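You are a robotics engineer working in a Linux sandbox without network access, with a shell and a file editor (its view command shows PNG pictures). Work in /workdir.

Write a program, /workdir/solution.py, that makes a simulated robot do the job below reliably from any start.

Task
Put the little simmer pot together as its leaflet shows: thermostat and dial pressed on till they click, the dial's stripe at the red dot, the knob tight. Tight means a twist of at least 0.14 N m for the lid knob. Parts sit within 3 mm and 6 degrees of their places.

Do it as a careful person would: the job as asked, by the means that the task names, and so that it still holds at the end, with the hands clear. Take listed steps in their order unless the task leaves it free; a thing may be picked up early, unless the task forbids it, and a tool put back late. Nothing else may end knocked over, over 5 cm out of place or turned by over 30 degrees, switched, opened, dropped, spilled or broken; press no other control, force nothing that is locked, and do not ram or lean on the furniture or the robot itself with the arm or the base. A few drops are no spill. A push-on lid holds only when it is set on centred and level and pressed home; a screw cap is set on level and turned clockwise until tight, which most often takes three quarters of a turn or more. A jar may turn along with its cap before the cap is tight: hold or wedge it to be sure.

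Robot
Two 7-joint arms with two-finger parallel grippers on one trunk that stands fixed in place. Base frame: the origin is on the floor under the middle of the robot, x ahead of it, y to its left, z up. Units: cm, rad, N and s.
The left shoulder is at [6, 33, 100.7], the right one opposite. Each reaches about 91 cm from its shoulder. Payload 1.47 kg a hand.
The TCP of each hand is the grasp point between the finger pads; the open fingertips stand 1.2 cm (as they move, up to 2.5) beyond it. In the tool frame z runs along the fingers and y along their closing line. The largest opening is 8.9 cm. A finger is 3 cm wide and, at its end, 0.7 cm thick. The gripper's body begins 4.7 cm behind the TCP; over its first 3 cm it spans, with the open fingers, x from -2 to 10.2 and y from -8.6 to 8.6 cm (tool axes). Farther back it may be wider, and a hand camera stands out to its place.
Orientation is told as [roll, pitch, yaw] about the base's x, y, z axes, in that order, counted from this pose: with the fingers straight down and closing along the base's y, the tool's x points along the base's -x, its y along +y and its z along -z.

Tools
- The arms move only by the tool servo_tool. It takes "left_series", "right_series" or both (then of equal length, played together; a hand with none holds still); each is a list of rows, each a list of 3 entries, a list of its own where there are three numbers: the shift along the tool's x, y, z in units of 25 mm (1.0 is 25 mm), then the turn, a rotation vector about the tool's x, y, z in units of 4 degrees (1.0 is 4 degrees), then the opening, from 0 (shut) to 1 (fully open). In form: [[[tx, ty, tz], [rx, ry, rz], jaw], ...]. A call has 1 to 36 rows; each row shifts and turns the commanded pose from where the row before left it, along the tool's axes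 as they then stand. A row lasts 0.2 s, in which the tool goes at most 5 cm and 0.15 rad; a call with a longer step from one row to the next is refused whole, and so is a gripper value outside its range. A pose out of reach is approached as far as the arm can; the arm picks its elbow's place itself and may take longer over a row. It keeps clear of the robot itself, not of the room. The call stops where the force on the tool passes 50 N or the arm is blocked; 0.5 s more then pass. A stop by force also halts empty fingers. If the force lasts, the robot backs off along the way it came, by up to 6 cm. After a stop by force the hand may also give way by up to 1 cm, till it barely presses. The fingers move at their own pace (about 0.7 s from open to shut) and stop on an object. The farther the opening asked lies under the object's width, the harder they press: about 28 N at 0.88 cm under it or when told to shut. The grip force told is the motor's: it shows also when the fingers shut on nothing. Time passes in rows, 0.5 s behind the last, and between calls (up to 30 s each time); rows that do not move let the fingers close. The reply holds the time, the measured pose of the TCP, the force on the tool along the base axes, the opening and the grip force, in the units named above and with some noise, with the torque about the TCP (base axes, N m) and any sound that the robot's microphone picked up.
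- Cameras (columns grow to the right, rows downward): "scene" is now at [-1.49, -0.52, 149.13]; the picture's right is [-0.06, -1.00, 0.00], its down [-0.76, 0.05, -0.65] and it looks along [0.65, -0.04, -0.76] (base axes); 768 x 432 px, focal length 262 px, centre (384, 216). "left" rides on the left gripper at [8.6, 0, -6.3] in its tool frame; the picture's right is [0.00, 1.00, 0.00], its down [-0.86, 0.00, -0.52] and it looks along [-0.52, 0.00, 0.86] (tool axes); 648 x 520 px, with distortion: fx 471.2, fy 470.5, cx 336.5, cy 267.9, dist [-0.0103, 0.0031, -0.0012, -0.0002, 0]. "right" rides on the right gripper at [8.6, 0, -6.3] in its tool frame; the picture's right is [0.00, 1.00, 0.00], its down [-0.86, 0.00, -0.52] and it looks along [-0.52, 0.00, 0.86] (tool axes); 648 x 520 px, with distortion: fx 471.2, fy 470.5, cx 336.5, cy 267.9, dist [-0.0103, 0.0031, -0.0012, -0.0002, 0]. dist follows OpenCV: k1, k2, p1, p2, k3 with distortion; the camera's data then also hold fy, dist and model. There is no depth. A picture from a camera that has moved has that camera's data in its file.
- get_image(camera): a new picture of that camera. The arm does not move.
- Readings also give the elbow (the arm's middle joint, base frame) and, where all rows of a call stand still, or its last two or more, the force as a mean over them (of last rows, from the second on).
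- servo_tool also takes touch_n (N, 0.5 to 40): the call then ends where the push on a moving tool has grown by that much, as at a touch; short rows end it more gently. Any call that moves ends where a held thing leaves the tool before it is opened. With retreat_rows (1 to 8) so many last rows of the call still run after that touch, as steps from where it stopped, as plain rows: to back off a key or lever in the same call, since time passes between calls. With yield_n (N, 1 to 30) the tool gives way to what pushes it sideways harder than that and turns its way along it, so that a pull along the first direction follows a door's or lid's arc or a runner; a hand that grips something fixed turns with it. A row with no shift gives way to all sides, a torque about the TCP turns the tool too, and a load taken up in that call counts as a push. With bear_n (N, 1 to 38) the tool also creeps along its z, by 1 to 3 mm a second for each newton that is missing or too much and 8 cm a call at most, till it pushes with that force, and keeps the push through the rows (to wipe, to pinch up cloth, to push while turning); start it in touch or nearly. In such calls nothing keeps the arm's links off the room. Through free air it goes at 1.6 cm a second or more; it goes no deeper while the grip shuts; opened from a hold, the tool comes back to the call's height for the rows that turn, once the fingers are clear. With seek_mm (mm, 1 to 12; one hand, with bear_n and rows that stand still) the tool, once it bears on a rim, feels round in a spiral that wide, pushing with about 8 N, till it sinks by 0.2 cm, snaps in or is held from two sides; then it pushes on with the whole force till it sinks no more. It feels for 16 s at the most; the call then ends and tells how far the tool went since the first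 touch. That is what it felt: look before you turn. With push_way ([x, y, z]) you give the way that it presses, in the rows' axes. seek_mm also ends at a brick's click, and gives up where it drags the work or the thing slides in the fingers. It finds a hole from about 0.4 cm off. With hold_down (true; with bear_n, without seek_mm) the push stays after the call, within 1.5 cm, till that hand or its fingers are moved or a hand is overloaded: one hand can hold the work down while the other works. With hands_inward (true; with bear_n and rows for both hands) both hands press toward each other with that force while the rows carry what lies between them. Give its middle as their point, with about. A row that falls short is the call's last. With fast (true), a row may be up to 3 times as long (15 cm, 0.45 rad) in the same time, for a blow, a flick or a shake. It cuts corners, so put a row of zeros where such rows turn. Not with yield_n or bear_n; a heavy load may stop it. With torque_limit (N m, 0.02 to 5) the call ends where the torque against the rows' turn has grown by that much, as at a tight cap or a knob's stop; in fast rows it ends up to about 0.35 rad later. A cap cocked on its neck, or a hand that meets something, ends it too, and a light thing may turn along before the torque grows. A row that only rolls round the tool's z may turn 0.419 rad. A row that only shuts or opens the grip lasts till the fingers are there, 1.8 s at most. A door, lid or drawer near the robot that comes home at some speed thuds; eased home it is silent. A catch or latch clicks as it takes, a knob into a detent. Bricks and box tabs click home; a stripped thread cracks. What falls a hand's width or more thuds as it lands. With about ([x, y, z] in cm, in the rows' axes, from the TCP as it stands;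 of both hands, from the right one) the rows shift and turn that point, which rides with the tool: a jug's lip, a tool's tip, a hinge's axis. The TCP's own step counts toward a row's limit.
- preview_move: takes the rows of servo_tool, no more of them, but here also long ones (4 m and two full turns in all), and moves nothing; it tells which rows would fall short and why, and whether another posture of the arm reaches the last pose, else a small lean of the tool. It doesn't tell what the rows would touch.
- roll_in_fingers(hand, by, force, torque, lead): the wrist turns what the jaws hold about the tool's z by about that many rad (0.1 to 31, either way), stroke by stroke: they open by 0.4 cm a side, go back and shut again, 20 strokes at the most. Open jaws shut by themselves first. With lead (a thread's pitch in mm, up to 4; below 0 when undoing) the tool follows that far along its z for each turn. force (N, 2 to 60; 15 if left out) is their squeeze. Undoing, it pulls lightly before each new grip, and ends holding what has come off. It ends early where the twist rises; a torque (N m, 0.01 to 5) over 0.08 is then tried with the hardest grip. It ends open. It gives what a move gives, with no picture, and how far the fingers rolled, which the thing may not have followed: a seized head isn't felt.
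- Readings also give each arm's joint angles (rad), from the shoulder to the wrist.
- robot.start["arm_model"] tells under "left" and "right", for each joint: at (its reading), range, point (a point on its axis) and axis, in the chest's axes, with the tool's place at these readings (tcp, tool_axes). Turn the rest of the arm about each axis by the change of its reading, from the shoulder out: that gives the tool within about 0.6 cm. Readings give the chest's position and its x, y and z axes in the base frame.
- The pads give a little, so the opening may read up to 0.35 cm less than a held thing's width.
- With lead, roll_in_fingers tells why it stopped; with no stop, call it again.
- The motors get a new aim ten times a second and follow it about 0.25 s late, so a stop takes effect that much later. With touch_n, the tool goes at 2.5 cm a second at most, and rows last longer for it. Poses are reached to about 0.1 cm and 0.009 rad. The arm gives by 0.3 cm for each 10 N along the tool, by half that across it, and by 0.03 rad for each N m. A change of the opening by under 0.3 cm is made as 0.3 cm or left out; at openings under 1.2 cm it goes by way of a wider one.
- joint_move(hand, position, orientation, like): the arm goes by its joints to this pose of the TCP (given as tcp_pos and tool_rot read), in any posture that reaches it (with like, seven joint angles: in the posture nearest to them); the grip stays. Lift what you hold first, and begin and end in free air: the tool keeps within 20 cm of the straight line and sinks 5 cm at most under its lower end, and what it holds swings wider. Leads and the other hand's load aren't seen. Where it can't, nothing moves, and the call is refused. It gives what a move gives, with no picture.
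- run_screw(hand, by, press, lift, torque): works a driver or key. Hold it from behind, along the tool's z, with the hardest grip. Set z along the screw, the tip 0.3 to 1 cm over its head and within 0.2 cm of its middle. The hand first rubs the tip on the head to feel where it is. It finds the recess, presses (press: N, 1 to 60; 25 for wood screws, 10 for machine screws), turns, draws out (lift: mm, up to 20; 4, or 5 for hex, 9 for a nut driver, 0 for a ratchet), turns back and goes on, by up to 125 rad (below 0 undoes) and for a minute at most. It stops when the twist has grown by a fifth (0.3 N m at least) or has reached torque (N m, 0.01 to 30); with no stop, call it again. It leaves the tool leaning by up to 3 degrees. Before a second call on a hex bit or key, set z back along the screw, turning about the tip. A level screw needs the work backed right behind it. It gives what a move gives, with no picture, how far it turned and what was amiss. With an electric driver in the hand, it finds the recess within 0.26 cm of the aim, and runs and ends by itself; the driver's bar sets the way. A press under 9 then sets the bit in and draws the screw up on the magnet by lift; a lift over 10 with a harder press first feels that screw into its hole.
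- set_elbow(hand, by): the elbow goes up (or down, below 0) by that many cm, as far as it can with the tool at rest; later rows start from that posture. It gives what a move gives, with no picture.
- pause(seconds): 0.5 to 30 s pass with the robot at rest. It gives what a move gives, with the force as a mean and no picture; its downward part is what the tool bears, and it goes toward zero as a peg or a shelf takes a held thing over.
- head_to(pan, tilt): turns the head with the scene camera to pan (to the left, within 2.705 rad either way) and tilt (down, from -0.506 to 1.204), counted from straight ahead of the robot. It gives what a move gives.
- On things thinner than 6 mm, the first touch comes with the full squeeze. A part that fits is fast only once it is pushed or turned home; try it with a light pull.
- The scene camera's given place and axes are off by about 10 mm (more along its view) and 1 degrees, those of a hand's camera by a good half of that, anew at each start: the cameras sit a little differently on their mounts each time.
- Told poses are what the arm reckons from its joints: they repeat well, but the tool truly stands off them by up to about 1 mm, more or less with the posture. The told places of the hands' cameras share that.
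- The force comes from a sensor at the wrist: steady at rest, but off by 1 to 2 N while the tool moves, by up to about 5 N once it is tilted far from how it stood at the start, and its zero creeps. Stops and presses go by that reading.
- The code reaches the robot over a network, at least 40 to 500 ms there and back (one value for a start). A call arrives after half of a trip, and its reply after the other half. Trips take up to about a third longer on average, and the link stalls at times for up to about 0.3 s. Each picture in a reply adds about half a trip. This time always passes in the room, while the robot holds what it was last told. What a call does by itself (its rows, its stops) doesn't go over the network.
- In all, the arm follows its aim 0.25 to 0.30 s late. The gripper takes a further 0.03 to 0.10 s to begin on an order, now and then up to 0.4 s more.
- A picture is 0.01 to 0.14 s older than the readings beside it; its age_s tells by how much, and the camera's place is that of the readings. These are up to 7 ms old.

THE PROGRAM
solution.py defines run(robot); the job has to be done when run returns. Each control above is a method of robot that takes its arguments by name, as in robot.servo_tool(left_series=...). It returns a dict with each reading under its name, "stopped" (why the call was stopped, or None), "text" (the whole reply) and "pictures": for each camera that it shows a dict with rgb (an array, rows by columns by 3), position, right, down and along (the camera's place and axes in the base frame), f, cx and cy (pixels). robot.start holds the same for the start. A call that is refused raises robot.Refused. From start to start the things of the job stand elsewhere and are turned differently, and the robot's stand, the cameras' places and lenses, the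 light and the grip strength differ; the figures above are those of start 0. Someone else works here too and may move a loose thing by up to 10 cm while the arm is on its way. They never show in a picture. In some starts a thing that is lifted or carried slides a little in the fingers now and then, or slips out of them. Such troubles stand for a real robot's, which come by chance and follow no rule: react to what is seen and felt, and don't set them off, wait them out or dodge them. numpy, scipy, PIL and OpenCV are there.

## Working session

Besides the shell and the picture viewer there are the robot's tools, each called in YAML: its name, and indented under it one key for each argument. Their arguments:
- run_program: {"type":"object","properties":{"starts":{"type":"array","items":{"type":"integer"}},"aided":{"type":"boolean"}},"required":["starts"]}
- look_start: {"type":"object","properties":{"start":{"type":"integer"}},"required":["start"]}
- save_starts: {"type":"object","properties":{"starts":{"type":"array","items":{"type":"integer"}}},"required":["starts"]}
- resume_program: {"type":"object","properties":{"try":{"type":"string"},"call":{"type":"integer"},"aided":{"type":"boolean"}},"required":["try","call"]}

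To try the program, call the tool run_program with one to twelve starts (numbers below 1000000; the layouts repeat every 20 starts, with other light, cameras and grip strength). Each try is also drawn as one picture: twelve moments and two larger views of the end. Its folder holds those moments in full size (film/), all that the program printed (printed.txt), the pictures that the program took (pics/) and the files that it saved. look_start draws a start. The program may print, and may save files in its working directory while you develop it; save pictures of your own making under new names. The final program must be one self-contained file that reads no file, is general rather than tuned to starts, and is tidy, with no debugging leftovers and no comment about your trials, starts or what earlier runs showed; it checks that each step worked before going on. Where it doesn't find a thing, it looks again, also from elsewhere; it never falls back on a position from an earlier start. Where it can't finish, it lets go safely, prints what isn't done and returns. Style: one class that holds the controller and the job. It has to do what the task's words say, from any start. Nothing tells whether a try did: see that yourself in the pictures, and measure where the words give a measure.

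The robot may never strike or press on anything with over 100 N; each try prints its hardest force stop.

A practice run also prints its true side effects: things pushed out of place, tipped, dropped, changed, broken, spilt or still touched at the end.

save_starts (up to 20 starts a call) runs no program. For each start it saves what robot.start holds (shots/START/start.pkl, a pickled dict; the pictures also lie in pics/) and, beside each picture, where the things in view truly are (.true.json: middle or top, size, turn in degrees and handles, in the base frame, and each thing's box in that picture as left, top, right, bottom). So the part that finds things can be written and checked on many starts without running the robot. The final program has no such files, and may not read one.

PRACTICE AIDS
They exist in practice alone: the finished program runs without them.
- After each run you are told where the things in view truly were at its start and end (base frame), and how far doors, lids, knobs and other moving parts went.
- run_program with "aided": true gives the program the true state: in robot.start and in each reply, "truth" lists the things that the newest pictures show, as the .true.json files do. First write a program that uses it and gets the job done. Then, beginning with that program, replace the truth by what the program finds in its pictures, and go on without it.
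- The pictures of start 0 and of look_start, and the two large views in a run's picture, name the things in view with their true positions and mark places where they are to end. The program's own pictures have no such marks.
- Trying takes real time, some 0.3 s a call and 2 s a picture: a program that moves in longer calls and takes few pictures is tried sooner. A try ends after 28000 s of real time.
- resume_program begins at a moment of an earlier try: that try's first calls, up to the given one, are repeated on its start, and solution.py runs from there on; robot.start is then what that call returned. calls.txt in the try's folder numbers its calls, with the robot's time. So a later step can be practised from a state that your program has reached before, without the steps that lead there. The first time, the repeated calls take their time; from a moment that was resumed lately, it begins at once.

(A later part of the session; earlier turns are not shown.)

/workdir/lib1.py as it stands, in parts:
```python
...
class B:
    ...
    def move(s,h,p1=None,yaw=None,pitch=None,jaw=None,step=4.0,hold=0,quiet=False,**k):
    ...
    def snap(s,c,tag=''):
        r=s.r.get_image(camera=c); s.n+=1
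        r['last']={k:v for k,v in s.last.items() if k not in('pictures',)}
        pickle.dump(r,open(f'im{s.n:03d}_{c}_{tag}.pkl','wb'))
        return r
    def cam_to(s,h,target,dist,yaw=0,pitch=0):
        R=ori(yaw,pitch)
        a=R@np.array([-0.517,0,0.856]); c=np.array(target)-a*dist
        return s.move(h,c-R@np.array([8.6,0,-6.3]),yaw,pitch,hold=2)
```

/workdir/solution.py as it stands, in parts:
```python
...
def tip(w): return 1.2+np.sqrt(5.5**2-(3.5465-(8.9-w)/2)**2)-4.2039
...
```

View /workdir/v/a.png

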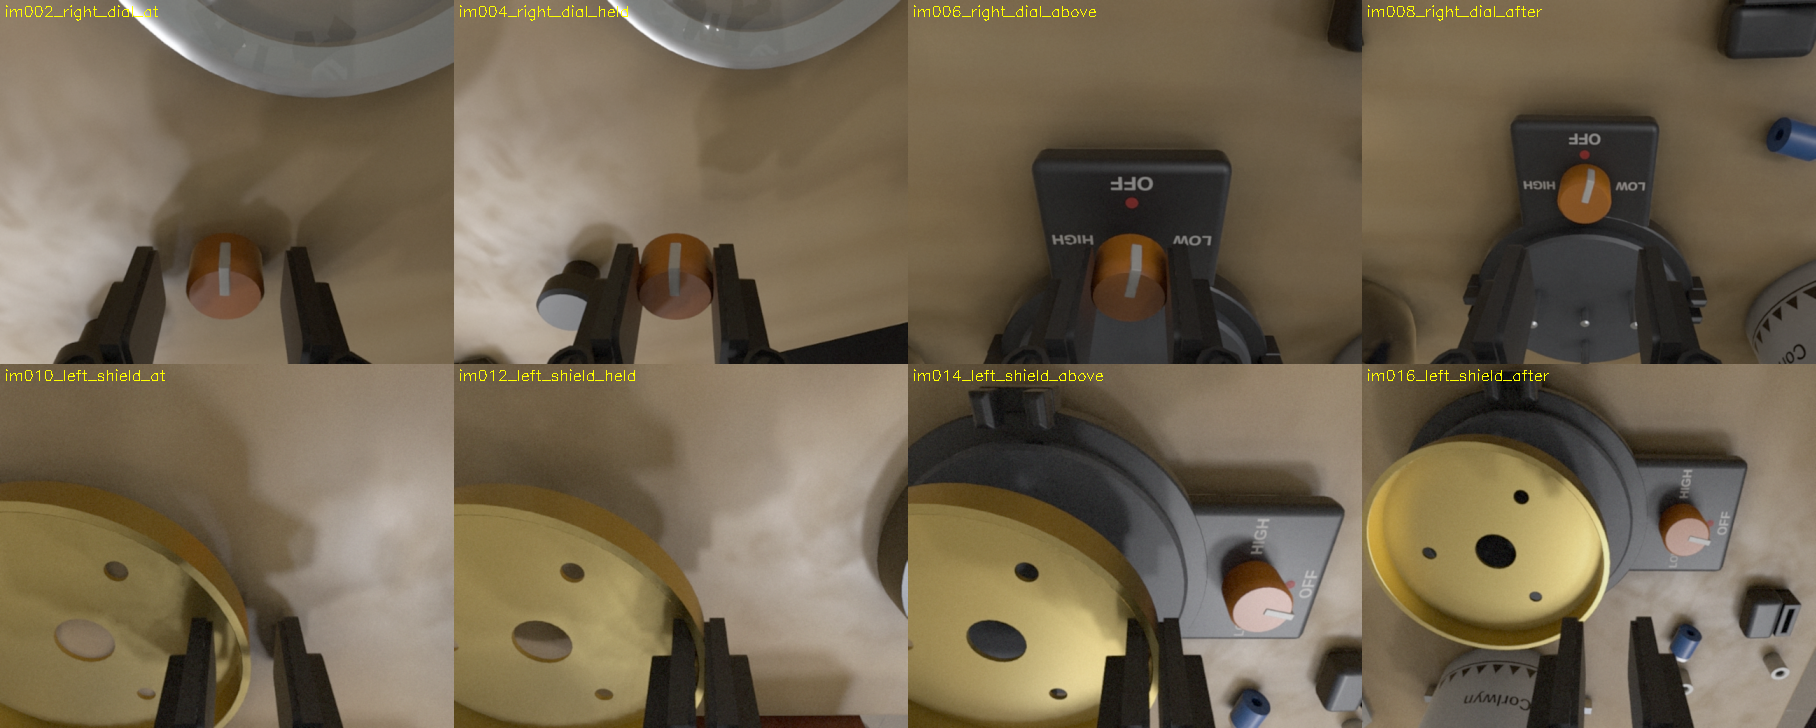

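```bash
cd /workdir
cat > exp2.py <<'E'
pi=np.pi
def run(robot):
    b=B(robot); L,R='left','right'
    t=[t for t in robot.start['truth'] if 'base' in t['name']][0]; a=np.radians(t['yaw']+90); c=np.r_[np.array(t['centre'][:2])+2.9*np.array([np.cos(a),np.sin(a)]),77]
    b.move(L,[35,33,110],pi/2,quiet=True)
    for h,g in ((R,-1),(L,1)):
        p=b.cmd[h][0]; b.move(h,[p[0],p[1],111],quiet=True)
        b.move(h,[52,2*g,112],g*pi/2,0.45,hold=1); b.snap(h,'survey')
        b.move(h,[c[0]-4,c[1]+26*g,112],g*pi/2,0.1,hold=1); b.snap(h,'survey')
        for yaw,pitch,d in ((0.1,0.0,27),(pi/2,0.0,27),(pi/2,0.45,24),(4.7,0,27),(4.7,0.0,36))[:4]:
            b.cam_to(h,c+[-1,0,0],d,g*yaw,pitch); b.snap(h,'cal')
        b.move(h,[35,33*g,110],g*pi/2,0,quiet=True)
    b.snap('scene')
    if HAND:
        b.move(R,[45,-18,108],-pi/2+0.0,jaw=0.4); b.move(L,[45,14,112],3*pi/2,-0.9); b.snap(L,'hand')
        b.move(R,yaw=-pi); b.snap(L,'hand'); b.move(R,jaw=1); b.snap(L,'hand');b.move(R,yaw=-3*pi/2,jaw=0.1); b.snap(L,'hand')
        print(robot.preview_move(right_series=[[[0,0,4],[0,0,0],1],[[0,25,0],[0,0,0],1],[[0,0,0],[0,0,40],1]]))
        r=robot.set_elbow(hand=L,by=10); print(r['text'])
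E
(cat lib1.py; echo HAND=1; cat exp2.py) > solution.py
```

```text
(no output)
```

run_program:
  starts: [18]
  aided: true

```text
start 18: the program ran to its end; ended at 71 s after 41 calls; force stops 0; side effects: none; picture: runs/007_start18/film.png
truly, at the start (base frame, cm): simmer pot base middle [47.8, 1.0, 76.8], turned -85.0 degrees; gold heat shield middle [50.3, 45.6, 74.7], turned -40.0 degrees; ceramic spacer middle [34.1, 13.8, 74.9], turned 17.0 degrees; ceramic spacer middle [33.5, 19.2, 74.9], turned -132.0 degrees; ceramic spacer middle [30.8, 6.6, 74.9], turned 121.0 degrees; grey heating plate middle [31.5, 33.2, 75.0], turned 168.0 degrees; white pot shell middle [48.5, 19.5, 79.1], turned 0.0 degrees; black side handle middle [32.9, -5.3, 75.0], turned 178.0 degrees; black side handle middle [31.8, -17.7, 75.0], turned -114.0 degrees; little crock middle [58.5, -36.3, 78.0], turned 88.0 degrees; little glass lid middle [37.5, -38.7, 76.4], turned 54.0 degrees; blue thermostat middle [47.6, 29.4, 75.0], turned -166.0 degrees; lid knob middle [44.4, -18.6, 75.3], turned 123.0 degrees; orange dial middle [23.8, -28.8, 74.9], turned -111.0 degrees; simmer pot leaflet middle [70.9, 7.5, 87.3], turned -92.0 degrees
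truly, at the end (base frame, cm): simmer pot base middle [47.8, 1.0, 76.8], turned -85.0 degrees; gold heat shield middle [50.3, 45.6, 74.7], turned -40.0 degrees; ceramic spacer middle [34.1, 13.8, 74.9], turned 17.0 degrees; ceramic spacer middle [33.5, 19.2, 74.9], turned -132.0 degrees; ceramic spacer middle [30.8, 6.6, 74.9], turned 121.0 degrees; grey heating plate middle [31.5, 33.2, 75.0], turned 168.0 degrees; white pot shell middle [48.5, 19.5, 79.1], turned 0.0 degrees; black side handle middle [32.9, -5.3, 75.0], turned 178.0 degrees; black side handle middle [31.8, -17.7, 75.0], turned -114.0 degrees; little crock middle [58.5, -36.3, 78.0], turned 88.0 degrees; little glass lid middle [37.5, -38.7, 76.4], turned 54.0 degrees; blue thermostat middle [47.6, 29.4, 75.0], turned -166.0 degrees; lid knob middle [44.4, -18.6, 75.3], turned 123.0 degrees; orange dial middle [23.8, -28.8, 74.9], turned -111.0 degrees; simmer pot leaflet middle [70.9, 7.5, 87.3], turned -92.0 degrees
_top_z': [74.0, 75.8]}, {'name': 'ceramic spacer', 'centre': [33.5, 19.2, 74.9], 'size': [1.6, 1.6, 1.8], 'yaw': -132.0, 'tilt': 0, 'foot_top_z': [74.0, 75.8]}, {'name': 'ceramic spacer', 'centre': [30.8, 6.6, 74.9], 'size': [1.6, 1.6, 1.8], 'yaw': 121.0, 'tilt': 0, 'foot_top_z': [74.0, 75.8]}, {'name': 'grey heating plate', 'centre': [31.5, 33.2, 75.0], 'size': [11.2, 11.0, 2.1], 'yaw': 168.0, 'tilt': 0, 'foot_top_z': [74.0, 76.1]}, {'name': 'white pot shell', 'centre': [48.5, 19.5, 79.1], 'size': [17.1, 14.0, 10.3], 'yaw': 0.0, 'tilt': 0, 'foot_top_z': [74.0, 84.3]}, {'name': 'black side handle', 'centre': [32.9, -5.3, 75.0], 'size': [3.7, 4.2, 2.0], 'yaw': 178.0, 'tilt': 0, 'foot_top_z': [74.0, 76.0]}, {'name': 'black side handle', 'centre': [31.8, -17.7, 75.0], 'size': [3.7, 4.2,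 2.0], 'yaw': -114.0, 'tilt': 0, 'foot_top_z': [74.0, 76.0]}, {'name': 'little crock', 'centre': [58.5, -36.3, 78.0], 'size': [14.8, 14.8, 8.0], 'yaw': 88.0, 'tilt': 0, 'foot_top_z': [74.0, 82.0]}, {'name': 'little glass lid', 'centre': [37.5, -38.7, 76.4], 'size': [12.8, 12.8, 4.8], 'yaw': 54.0, 'tilt': 0, 'foot_top_z': [74.0, 78.8]}, {'name': 'blue thermostat', 'centre': [47.6, 29.4, 75.0], 'size': [2.0, 2.0, 2.6], 'yaw': -166.0, 'tilt': 90, 'foot_top_z': [74.0, 76.0]}, {'name': 'lid knob', 'centre': [44.4, -18.6, 75.3], 'size': [3.2, 3.2, 2.7], 'yaw': 123.0, 'tilt': 0, 'foot_top_z': [74.0, 76.7]}, {'name': 'orange dial', 'centre': [23.8, -28.8, 74.9], 'size': [2.8, 2.8, 1.8], 'yaw': -111.0, 'tilt': 0, 'foot_top_z': [74.0, 75.8]}, {'name': 'simmer pot leaflet', 'centre': [70.9, 7.5, 87.3], 'size': [42.0, 19.3, 26.5], 'yaw': -92.0, 'tilt': 0, 'foot_top_z': [74.0, 100.5]}], 'pictures': {}}
t: 71.1
left_tcp_pos: [44.95, 14.05, 111.84]
left_tool_rot: [-0.005, -0.897, -1.569]
left_force: [0.2, -0.1, -0.4]
left_ft_torque: [-0.07, 0.01, -0.04]
left_width: 8.87
left_finger_force: 0.1
left_joint angles: [0.44, -0.319, -0.351, 2.152, 0.822, 1.299, 1.433]
left_elbow: [2.72, 36.61, 130.1]
left hand out of reach, approached as far as the arm can: row 1
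right_tcp_pos: [45.01, -17.99, 107.98]
right_tool_rot: [-0.003, -0.002, 1.573]
right_force: [0.1, -0.4, 0.1]
right_ft_torque: [0.05, 0.03, 0.0]
right_width: 0.92
right_finger_force: 0.1
right_joint angles: [0.637, -0.216, -0.239, 1.941, -0.051, 1.407, 1.981]
right_elbow: [5.69, -34.78, 130.42]
chest position: [0.01, -0.03, 100.7]
chest axes: [[1.0, 0.0, 0.0], [0.0, 1.0, 0.0], [0.0, 0.0, 1.0]]
head pan, tilt: [-0.045, 0.993]
stops so far: 1
```

```bash
cd /workdir; ls runs/007_start18 | head -80; grep -n STOP runs/007_start18/printed.txt; cat runs/007_start18/printed.txt | cut -c1-400 | head -60
```

```text
calls.txt
film
film.png
im001_right_survey.pkl
im002_right_survey.pkl
im003_right_cal.pkl
im004_right_cal.pkl
im005_right_cal.pkl
im006_right_cal.pkl
im007_left_survey.pkl
im008_left_survey.pkl
im009_left_cal.pkl
im010_left_cal.pkl
im011_left_cal.pkl
im012_left_cal.pkl
im013_scene_.pkl
im014_left_hand.pkl
im015_left_hand.pkl
im016_left_hand.pkl
im017_left_hand.pkl
pics
printed.txt
solution.py
7:STOP stopped in row 14 (right hand): the arm was blocked (forearm on something outside); the commanded pose is now the measured one
r [ 52.  -2. 112.] -1.57 0.45 err [-0.07 -0.01 -0.01] [0.002 0.002 0.006] F [-0.1, 0.1, 0.7] w 8.87 t 7.2 q [0.569, 0.093, -0.147, 1.597, 0.443, 1.288, -1.243] el [13.0, -29.39, 129.41]
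r [ 46.69 -24.75 112.  ] -1.57 0.10 err [-0.05  0.01 -0.04] [-0.    -0.005 -0.001] F [0.1, -0.1, 0.3] w 8.87 t 9.3 q [0.422, -0.227, -0.237, 1.843, 0.044, 1.496, -1.384] el [5.01, -34.78, 130.39]
r [44.36  1.79 93.81] -0.10 0.00 err [-0.04  0.14 -0.  ] [ 0.002 -0.     0.002] F [0.1, -0.2, 0.0] w 8.87 t 12.7 q [0.702, 0.187, 0.04, 1.897, -0.009, 1.058, -2.299] el [14.01, -25.99, 128.51]
r [49.69  6.61 93.81] -1.57 0.00 err [-0.07  0.06  0.04] [-0.002  0.001  0.002] F [0.2, -0.4, 0.5] w 8.87 t 16.0 q [0.864, 0.431, -0.155, 1.555, 0.072, 1.162, -0.878] el [17.62, -20.6, 125.12]
r [49.69 -1.51 91.48] -1.57 0.45 err [-0.04  0.05  0.04] [ 0.002 -0.002  0.001] F [-0.3, 0.5, 1.0] w 8.87 t 17.9 q [0.604, 0.157, -0.099, 2.089, 0.611, 0.761, -1.487] el [14.3, -27.91, 128.8]
r [49.76 -4.11 93.81] -4.70 0.00 err [-0.06  0.05  0.04] [ 0.002 -0.003  0.004] F [0.1, -0.3, -0.4] w 8.87 t 23.8 q [0.932, 0.215, -0.375, 1.874, 0.089, 1.063, 2.079] el [14.09, -25.28, 128.29]
STOP stopped in row 14 (right hand): the arm was blocked (forearm on something outside); the commanded pose is now the measured one
l [ 52.   2. 112.] 1.57 0.45 err [-0.05 -0.05 -0.11] [-0.002  0.    -0.004] F [0.2, -0.2, -0.3] w 8.87 t 31.3 q [0.37, 0.089, 0.068, 1.602, 0.421, 1.276, -1.225] el [13.2, 29.8, 129.41]
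l [ 46.69  27.25 112.  ] 1.57 0.10 err [-0.06 -0.01 -0.06] [-0.003 -0.     0.002] F [-0.1, 0.0, 0.0] w 8.87 t 33.6 q [0.192, -0.227, -0.096, 1.848, 0.08, 1.508, -1.475] el [4.59, 33.8, 130.42]
l [44.36  0.72 93.81] 0.10 0.00 err [-0.06  0.   -0.08] [-0.002  0.003  0.   ] F [-0.1, -0.1, -0.1] w 8.87 t 37.0 q [0.515, 0.133, 0.194, 1.97, -0.024, 1.04, -2.325] el [13.31, 27.7, 129.11]
l [49.69 -4.11 93.81] 1.57 0.00 err [-0.1  -0.02 -0.07] [ 0.     0.    -0.002] F [0.0, -0.1, -0.1] w 8.87 t 40.3 q [0.646, 0.368, 0.07, 1.648, -0.026, 1.127, -0.85] el [18.1, 23.41, 126.2]
l [49.69  4.02 91.48] 1.57 0.45 err [-0.05  0.   -0.02] [-0.002  0.001  0.003] F [0.3, -0.3, -0.1] w 8.87 t 42.2 q [0.361, 0.124, 0.103, 2.133, 0.581, 0.764, -1.508] el [13.98, 29.4, 129.12]
l [49.76  6.61 93.81] 4.70 0.00 err [-0.01  0.03 -0.04] [-0.004 -0.001  0.   ] F [0.2, 0.0, -0.2] w 8.87 t 48.1 q [0.552, 0.161, -0.01, 1.934, 0.003, 1.045, 2.098] el [14.38, 27.91, 128.79]
r [ 45. -18. 108.] -1.57 -0.00 err [ 0.03  0.09 -0.08] [ 0.004 -0.004  0.002] F [0.3, 0.1, -0.3] w 3.6 t 56.8 q [1.002, -0.25, -0.55, 1.939, -0.133, 1.414, -1.087] el [6.71, -36.9, 130.2]
l [ 45.  14. 112.] 4.71 -0.90 err [-0.05  0.08 -0.18] [ 0.003  0.007 -0.002] F [0.3, -0.1, -0.3] w 8.87 t 62.4 q [0.438, -0.319, -0.353, 2.152, 0.824, 1.299, 1.435] el [2.72, 36.61, 130.1]
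r [ 45. -18. 108.] -3.14 -0.00 err [ 0.01  0.   -0.04] [ 0.003 -0.    -0.   ] F [0.2, -0.2, -0.2] w 3.6 t 65.5 q [0.775, -0.222, -0.361, 1.936, -0.075, 1.414, 0.435] el [6.11, -35.5, 130.39]
r [ 45. -18. 108.] -3.14 -0.00 err [ 0.01 -0.02 -0.03] [0.003 0.    0.002] F [0.0, 0.0, -0.3] w 8.87 t 66.9 q [0.775, -0.222, -0.361, 1.936, -0.075, 1.414, 0.433] el [6.11, -35.5, 130.39]
r [ 45. -18. 108.] -4.71 -0.00 err [0.02 0.04 0.  ] [ 0.002 -0.005  0.   ] F [0.1, -0.5, 0.3] w 0.92 t 70.0 q [0.637, -0.216, -0.237, 1.941, -0.051, 1.407, 1.984] el [5.69, -34.78, 130.42]
{'stopped': None, 'text': "right hand would fall short: row 2, 3 (row 2: the arm would meet the robot's body; short by 22.5 cm and 0.0 rad; another posture of the arm reaches the last pose)", 'right hand would fall short': "row 2, 3 (row 2: the arm would meet the robot's body; short by 22.5 cm and 0.0 rad; another posture of the arm reaches the last pose)", 'truth': [{'name': 'simmer pot base', 'c
t: 71.1
left_tcp_pos: [44.95, 14.05, 111.84]
left_tool_rot: [-0.005, -0.897, -1.569]
left_force: [0.2, -0.1, -0.4]
left_ft_torque: [-0.07, 0.01, -0.04]
left_width: 8.87
left_finger_force: 0.1
left_joint angles: [0.44, -0.319, -0.351, 2.152, 0.822, 1.299, 1.433]
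left_elbow: [2.72, 36.61, 130.1]
left hand out of reach, approached as far as the arm can: row 1
right_tcp_pos: [45.01, -17.99, 107.98]
right_tool_rot: [-0.003, -0.002, 1.573]
right_force: [0.1, -0.4, 0.1]
right_ft_torque: [0.05, 0.03, 0.0]
right_width: 0.92
right_finger_force: 0.1
right_joint angles: [0.637, -0.216, -0.239, 1.941, -0.051, 1.407, 1.981]
right_elbow: [5.69, -34.78, 130.42]
chest position: [0.01, -0.03, 100.7]
chest axes: [[1.0, 0.0, 0.0], [0.0, 1.0, 0.0], [0.0, 0.0, 1.0]]
head pan, tilt: [-0.045, 0.993]
stops so far: 1
```

```bash
cd /workdir; cat lib1.py exp2.py pk.py mont.py
```

```text
import numpy as np, cv2, pickle, time, os
from scipy.spatial.transform import Rotation as Rot
np.set_printoptions(precision=3,suppress=True,linewidth=200)
R0=np.diag([-1.,1,-1])
def ori(yaw=0,pitch=0,roll=0):
    return Rot.from_euler('xyz',[roll,pitch,yaw]).as_matrix()@R0
def wrap(a): return (a+np.pi)%(2*np.pi)-np.pi
class B:
    def __init__(s,robot):
        s.r=robot; s.last=robot.start; s.jaw={'left':1.,'right':1.}; s.n=0; s.truth=robot.start.get('truth')
        s.cmd={}; s.yaw={'left':2.9,'right':-2.9}; s.pitch={}
        for h in s.jaw: s.sync(h)
    def sync(s,h):
        s.cmd[h]=s.pose(h); R=s.cmd[h][1]; y=R[:,1]
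        a=np.arctan2(-y[0],y[1]); 
        if h not in s.pitch: s.yaw[h]=s.yaw[h]+wrap(a-s.yaw[h])
        else: s.yaw[h]+=wrap(a-s.yaw[h])
        s.pitch[h]=np.arctan2(R[2,0],-R[2,2])
    def pose(s,h):
        r=s.last[h+'_tool_rot']
        return np.array(s.last[h+'_tcp_pos'],float),ori(r[2],r[1],r[0])
    def move(s,h,p1=None,yaw=None,pitch=None,jaw=None,step=4.0,hold=0,quiet=False,**k):
        p0,R=s.cmd[h]; y0,t0=s.yaw[h],s.pitch[h]
        p1=p0 if p1 is None else np.array(p1,float); yaw=y0 if yaw is None else yaw; pitch=t0 if pitch is None else pitch
        if jaw is not None: s.jaw[h]=jaw
        n=max(1,int(np.ceil(max(np.linalg.norm(p1-p0)/step,np.hypot(yaw-y0,pitch-t0)/0.135))))
        rows=[];p=p0
        for i in range(1,n+1):
            u=i/n; pn=p0+(p1-p0)*u; Rn=ori(y0+(yaw-y0)*u,t0+(pitch-t0)*u)
            rows.append([(R.T@(pn-p)/2.5).tolist(),(np.degrees(Rot.from_matrix(R.T@Rn).as_rotvec())/4).tolist(),s.jaw[h]]); p,R=pn,Rn
        rows+=[[[0,0,0],[0,0,0],s.jaw[h]]]*hold
        for i in range(0,len(rows),36):
            s.last=s.r.servo_tool(**{h+'_series':rows[i:i+36]},**k)
            if s.last['stopped']: print('STOP',s.last['stopped']); break
        s.cmd[h]=(p,R); s.yaw[h]=yaw; s.pitch[h]=pitch
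        pm,Rm=s.pose(h)
        if not quiet: print(h[0],np.round(p1,2),'%.2f %.2f'%(yaw,pitch),'err',np.round(pm-p1,2),np.round(Rot.from_matrix(Rm@R.T).as_rotvec(),3),'F',s.last[h+'_force'],'w',s.last[h+'_width'],'t',s.last['t'],'q',s.last[h+'_joint angles'],'el',s.last[h+'_elbow'])
        if s.last['stopped'] or 'bear_n' in k: s.sync(h)
        return s.last
    def snap(s,c,tag=''):
        r=s.r.get_image(camera=c); s.n+=1
        r['last']={k:v for k,v in s.last.items() if k not in('pictures',)}
        pickle.dump(r,open(f'im{s.n:03d}_{c}_{tag}.pkl','wb'))
        return r
    def cam_to(s,h,target,dist,yaw=0,pitch=0):
        R=ori(yaw,pitch)
        a=R@np.array([-0.517,0,0.856]); c=np.array(target)-a*dist
        return s.move(h,c-R@np.array([8.6,0,-6.3]),yaw,pitch,hold=2)
pi=np.pi
def run(robot):
    b=B(robot); L,R='left','right'
    t=[t for t in robot.start['truth'] if 'base' in t['name']][0]; a=np.radians(t['yaw']+90); c=np.r_[np.array(t['centre'][:2])+2.9*np.array([np.cos(a),np.sin(a)]),77]
    b.move(L,[35,33,110],pi/2,quiet=True)
    for h,g in ((R,-1),(L,1)):
        p=b.cmd[h][0]; b.move(h,[p[0],p[1],111],quiet=True)
        b.move(h,[52,2*g,112],g*pi/2,0.45,hold=1); b.snap(h,'survey')
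        b.move(h,[c[0]-4,c[1]+26*g,112],g*pi/2,0.1,hold=1); b.snap(h,'survey')
        for yaw,pitch,d in ((0.1,0.0,27),(pi/2,0.0,27),(pi/2,0.45,24),(4.7,0,27),(4.7,0.0,36))[:4]:
            b.cam_to(h,c+[-1,0,0],d,g*yaw,pitch); b.snap(h,'cal')
        b.move(h,[35,33*g,110],g*pi/2,0,quiet=True)
    b.snap('scene')
    if HAND:
        b.move(R,[45,-18,108],-pi/2+0.0,jaw=0.4); b.move(L,[45,14,112],3*pi/2,-0.9); b.snap(L,'hand')
        b.move(R,yaw=-pi); b.snap(L,'hand'); b.move(R,jaw=1); b.snap(L,'hand');b.move(R,yaw=-3*pi/2,jaw=0.1); b.snap(L,'hand')
        print(robot.preview_move(right_series=[[[0,0,4],[0,0,0],1],[[0,25,0],[0,0,0],1],[[0,0,0],[0,0,40],1]]))
        r=robot.set_elbow(hand=L,by=10); print(r['text'])
import pickle,glob,os,sys,numpy as np,cv2
from mont import mont
def load(f):
    r=pickle.load(open(f,'rb')); return r,list(r['pictures'].values())[0]
def gam(i,g=0.7): return (255*(i/255.)**g).astype(np.uint8)
def show(files,cols,out='v/a.png',scale=1,g=0.7):
    mont([gam(load(f)[1]['rgb'][:,:,::-1],g) for f in files],cols,out,scale,[os.path.basename(f)[:-4] for f in files])
if __name__=='__main__':
    show(sys.argv[4:],int(sys.argv[2]),sys.argv[1],float(sys.argv[3]))
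import sys,cv2,numpy as np
def mont(ims,cols,out,scale=1.0,labels=None):
    ims=[cv2.imread(i) if isinstance(i,str) else i for i in ims]
    ims=[cv2.resize(i,None,fx=scale,fy=scale,interpolation=cv2.INTER_AREA if scale<1 else cv2.INTER_CUBIC) for i in ims]
    h=max(i.shape[0] for i in ims); w=max(i.shape[1] for i in ims)
    rows=(len(ims)+cols-1)//cols
    M=np.zeros((rows*h,cols*w,3),np.uint8)
    for k,i in enumerate(ims):
        if i.ndim==2: i=cv2.cvtColor(i,cv2.COLOR_GRAY2BGR)
        r,c=divmod(k,cols); M[r*h:r*h+i.shape[0],c*w:c*w+i.shape[1]]=i
        if labels is not None: cv2.putText(M,str(labels[k]),(c*w+4,r*h+16),0,0.5,(0,255,255),1)
    cv2.imwrite(out,M)
if __name__=='__main__':
    import os
    mont(sys.argv[4:],int(sys.argv[2]),sys.argv[1],float(sys.argv[3]),[os.path.basename(a)[:-4] for a in sys.argv[4:]])
```

```bash
cd /workdir; python3 pk.py v/a.png 3 0.8 runs/007_start18/im00[1278]*.pkl runs/007_start18/im005*.pkl runs/007_start18/im013*.pkl; python3 pk.py v/b.png 2 1 runs/007_start18/im01[4567]*.pkl; cat runs/007_start18/calls.txt | cut -c1-150 | head -30
```

```text
1 3.0 s servo_tool
2 3.8 s servo_tool
3 7.2 s servo_tool
4 7.3 s get_image
5 9.3 s servo_tool
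6 9.4 s get_image
7 12.7 s servo_tool
8 12.7 s get_image
9 16.0 s servo_tool
10 16.1 s get_image
11 17.9 s servo_tool
12 18.0 s get_image
13 23.8 s servo_tool
14 23.9 s get_image
15 27.9 s servo_tool
16 28.7 s servo_tool
17 31.3 s servo_tool
18 31.4 s get_image
19 33.6 s servo_tool
20 33.7 s get_image
21 37.0 s servo_tool
22 37.0 s get_image
23 40.3 s servo_tool
24 40.4 s get_image
25 42.2 s servo_tool
26 42.3 s get_image
27 48.1 s servo_tool
28 48.2 s get_image
29 53.7 s servo_tool
30 53.8 s get_image
```

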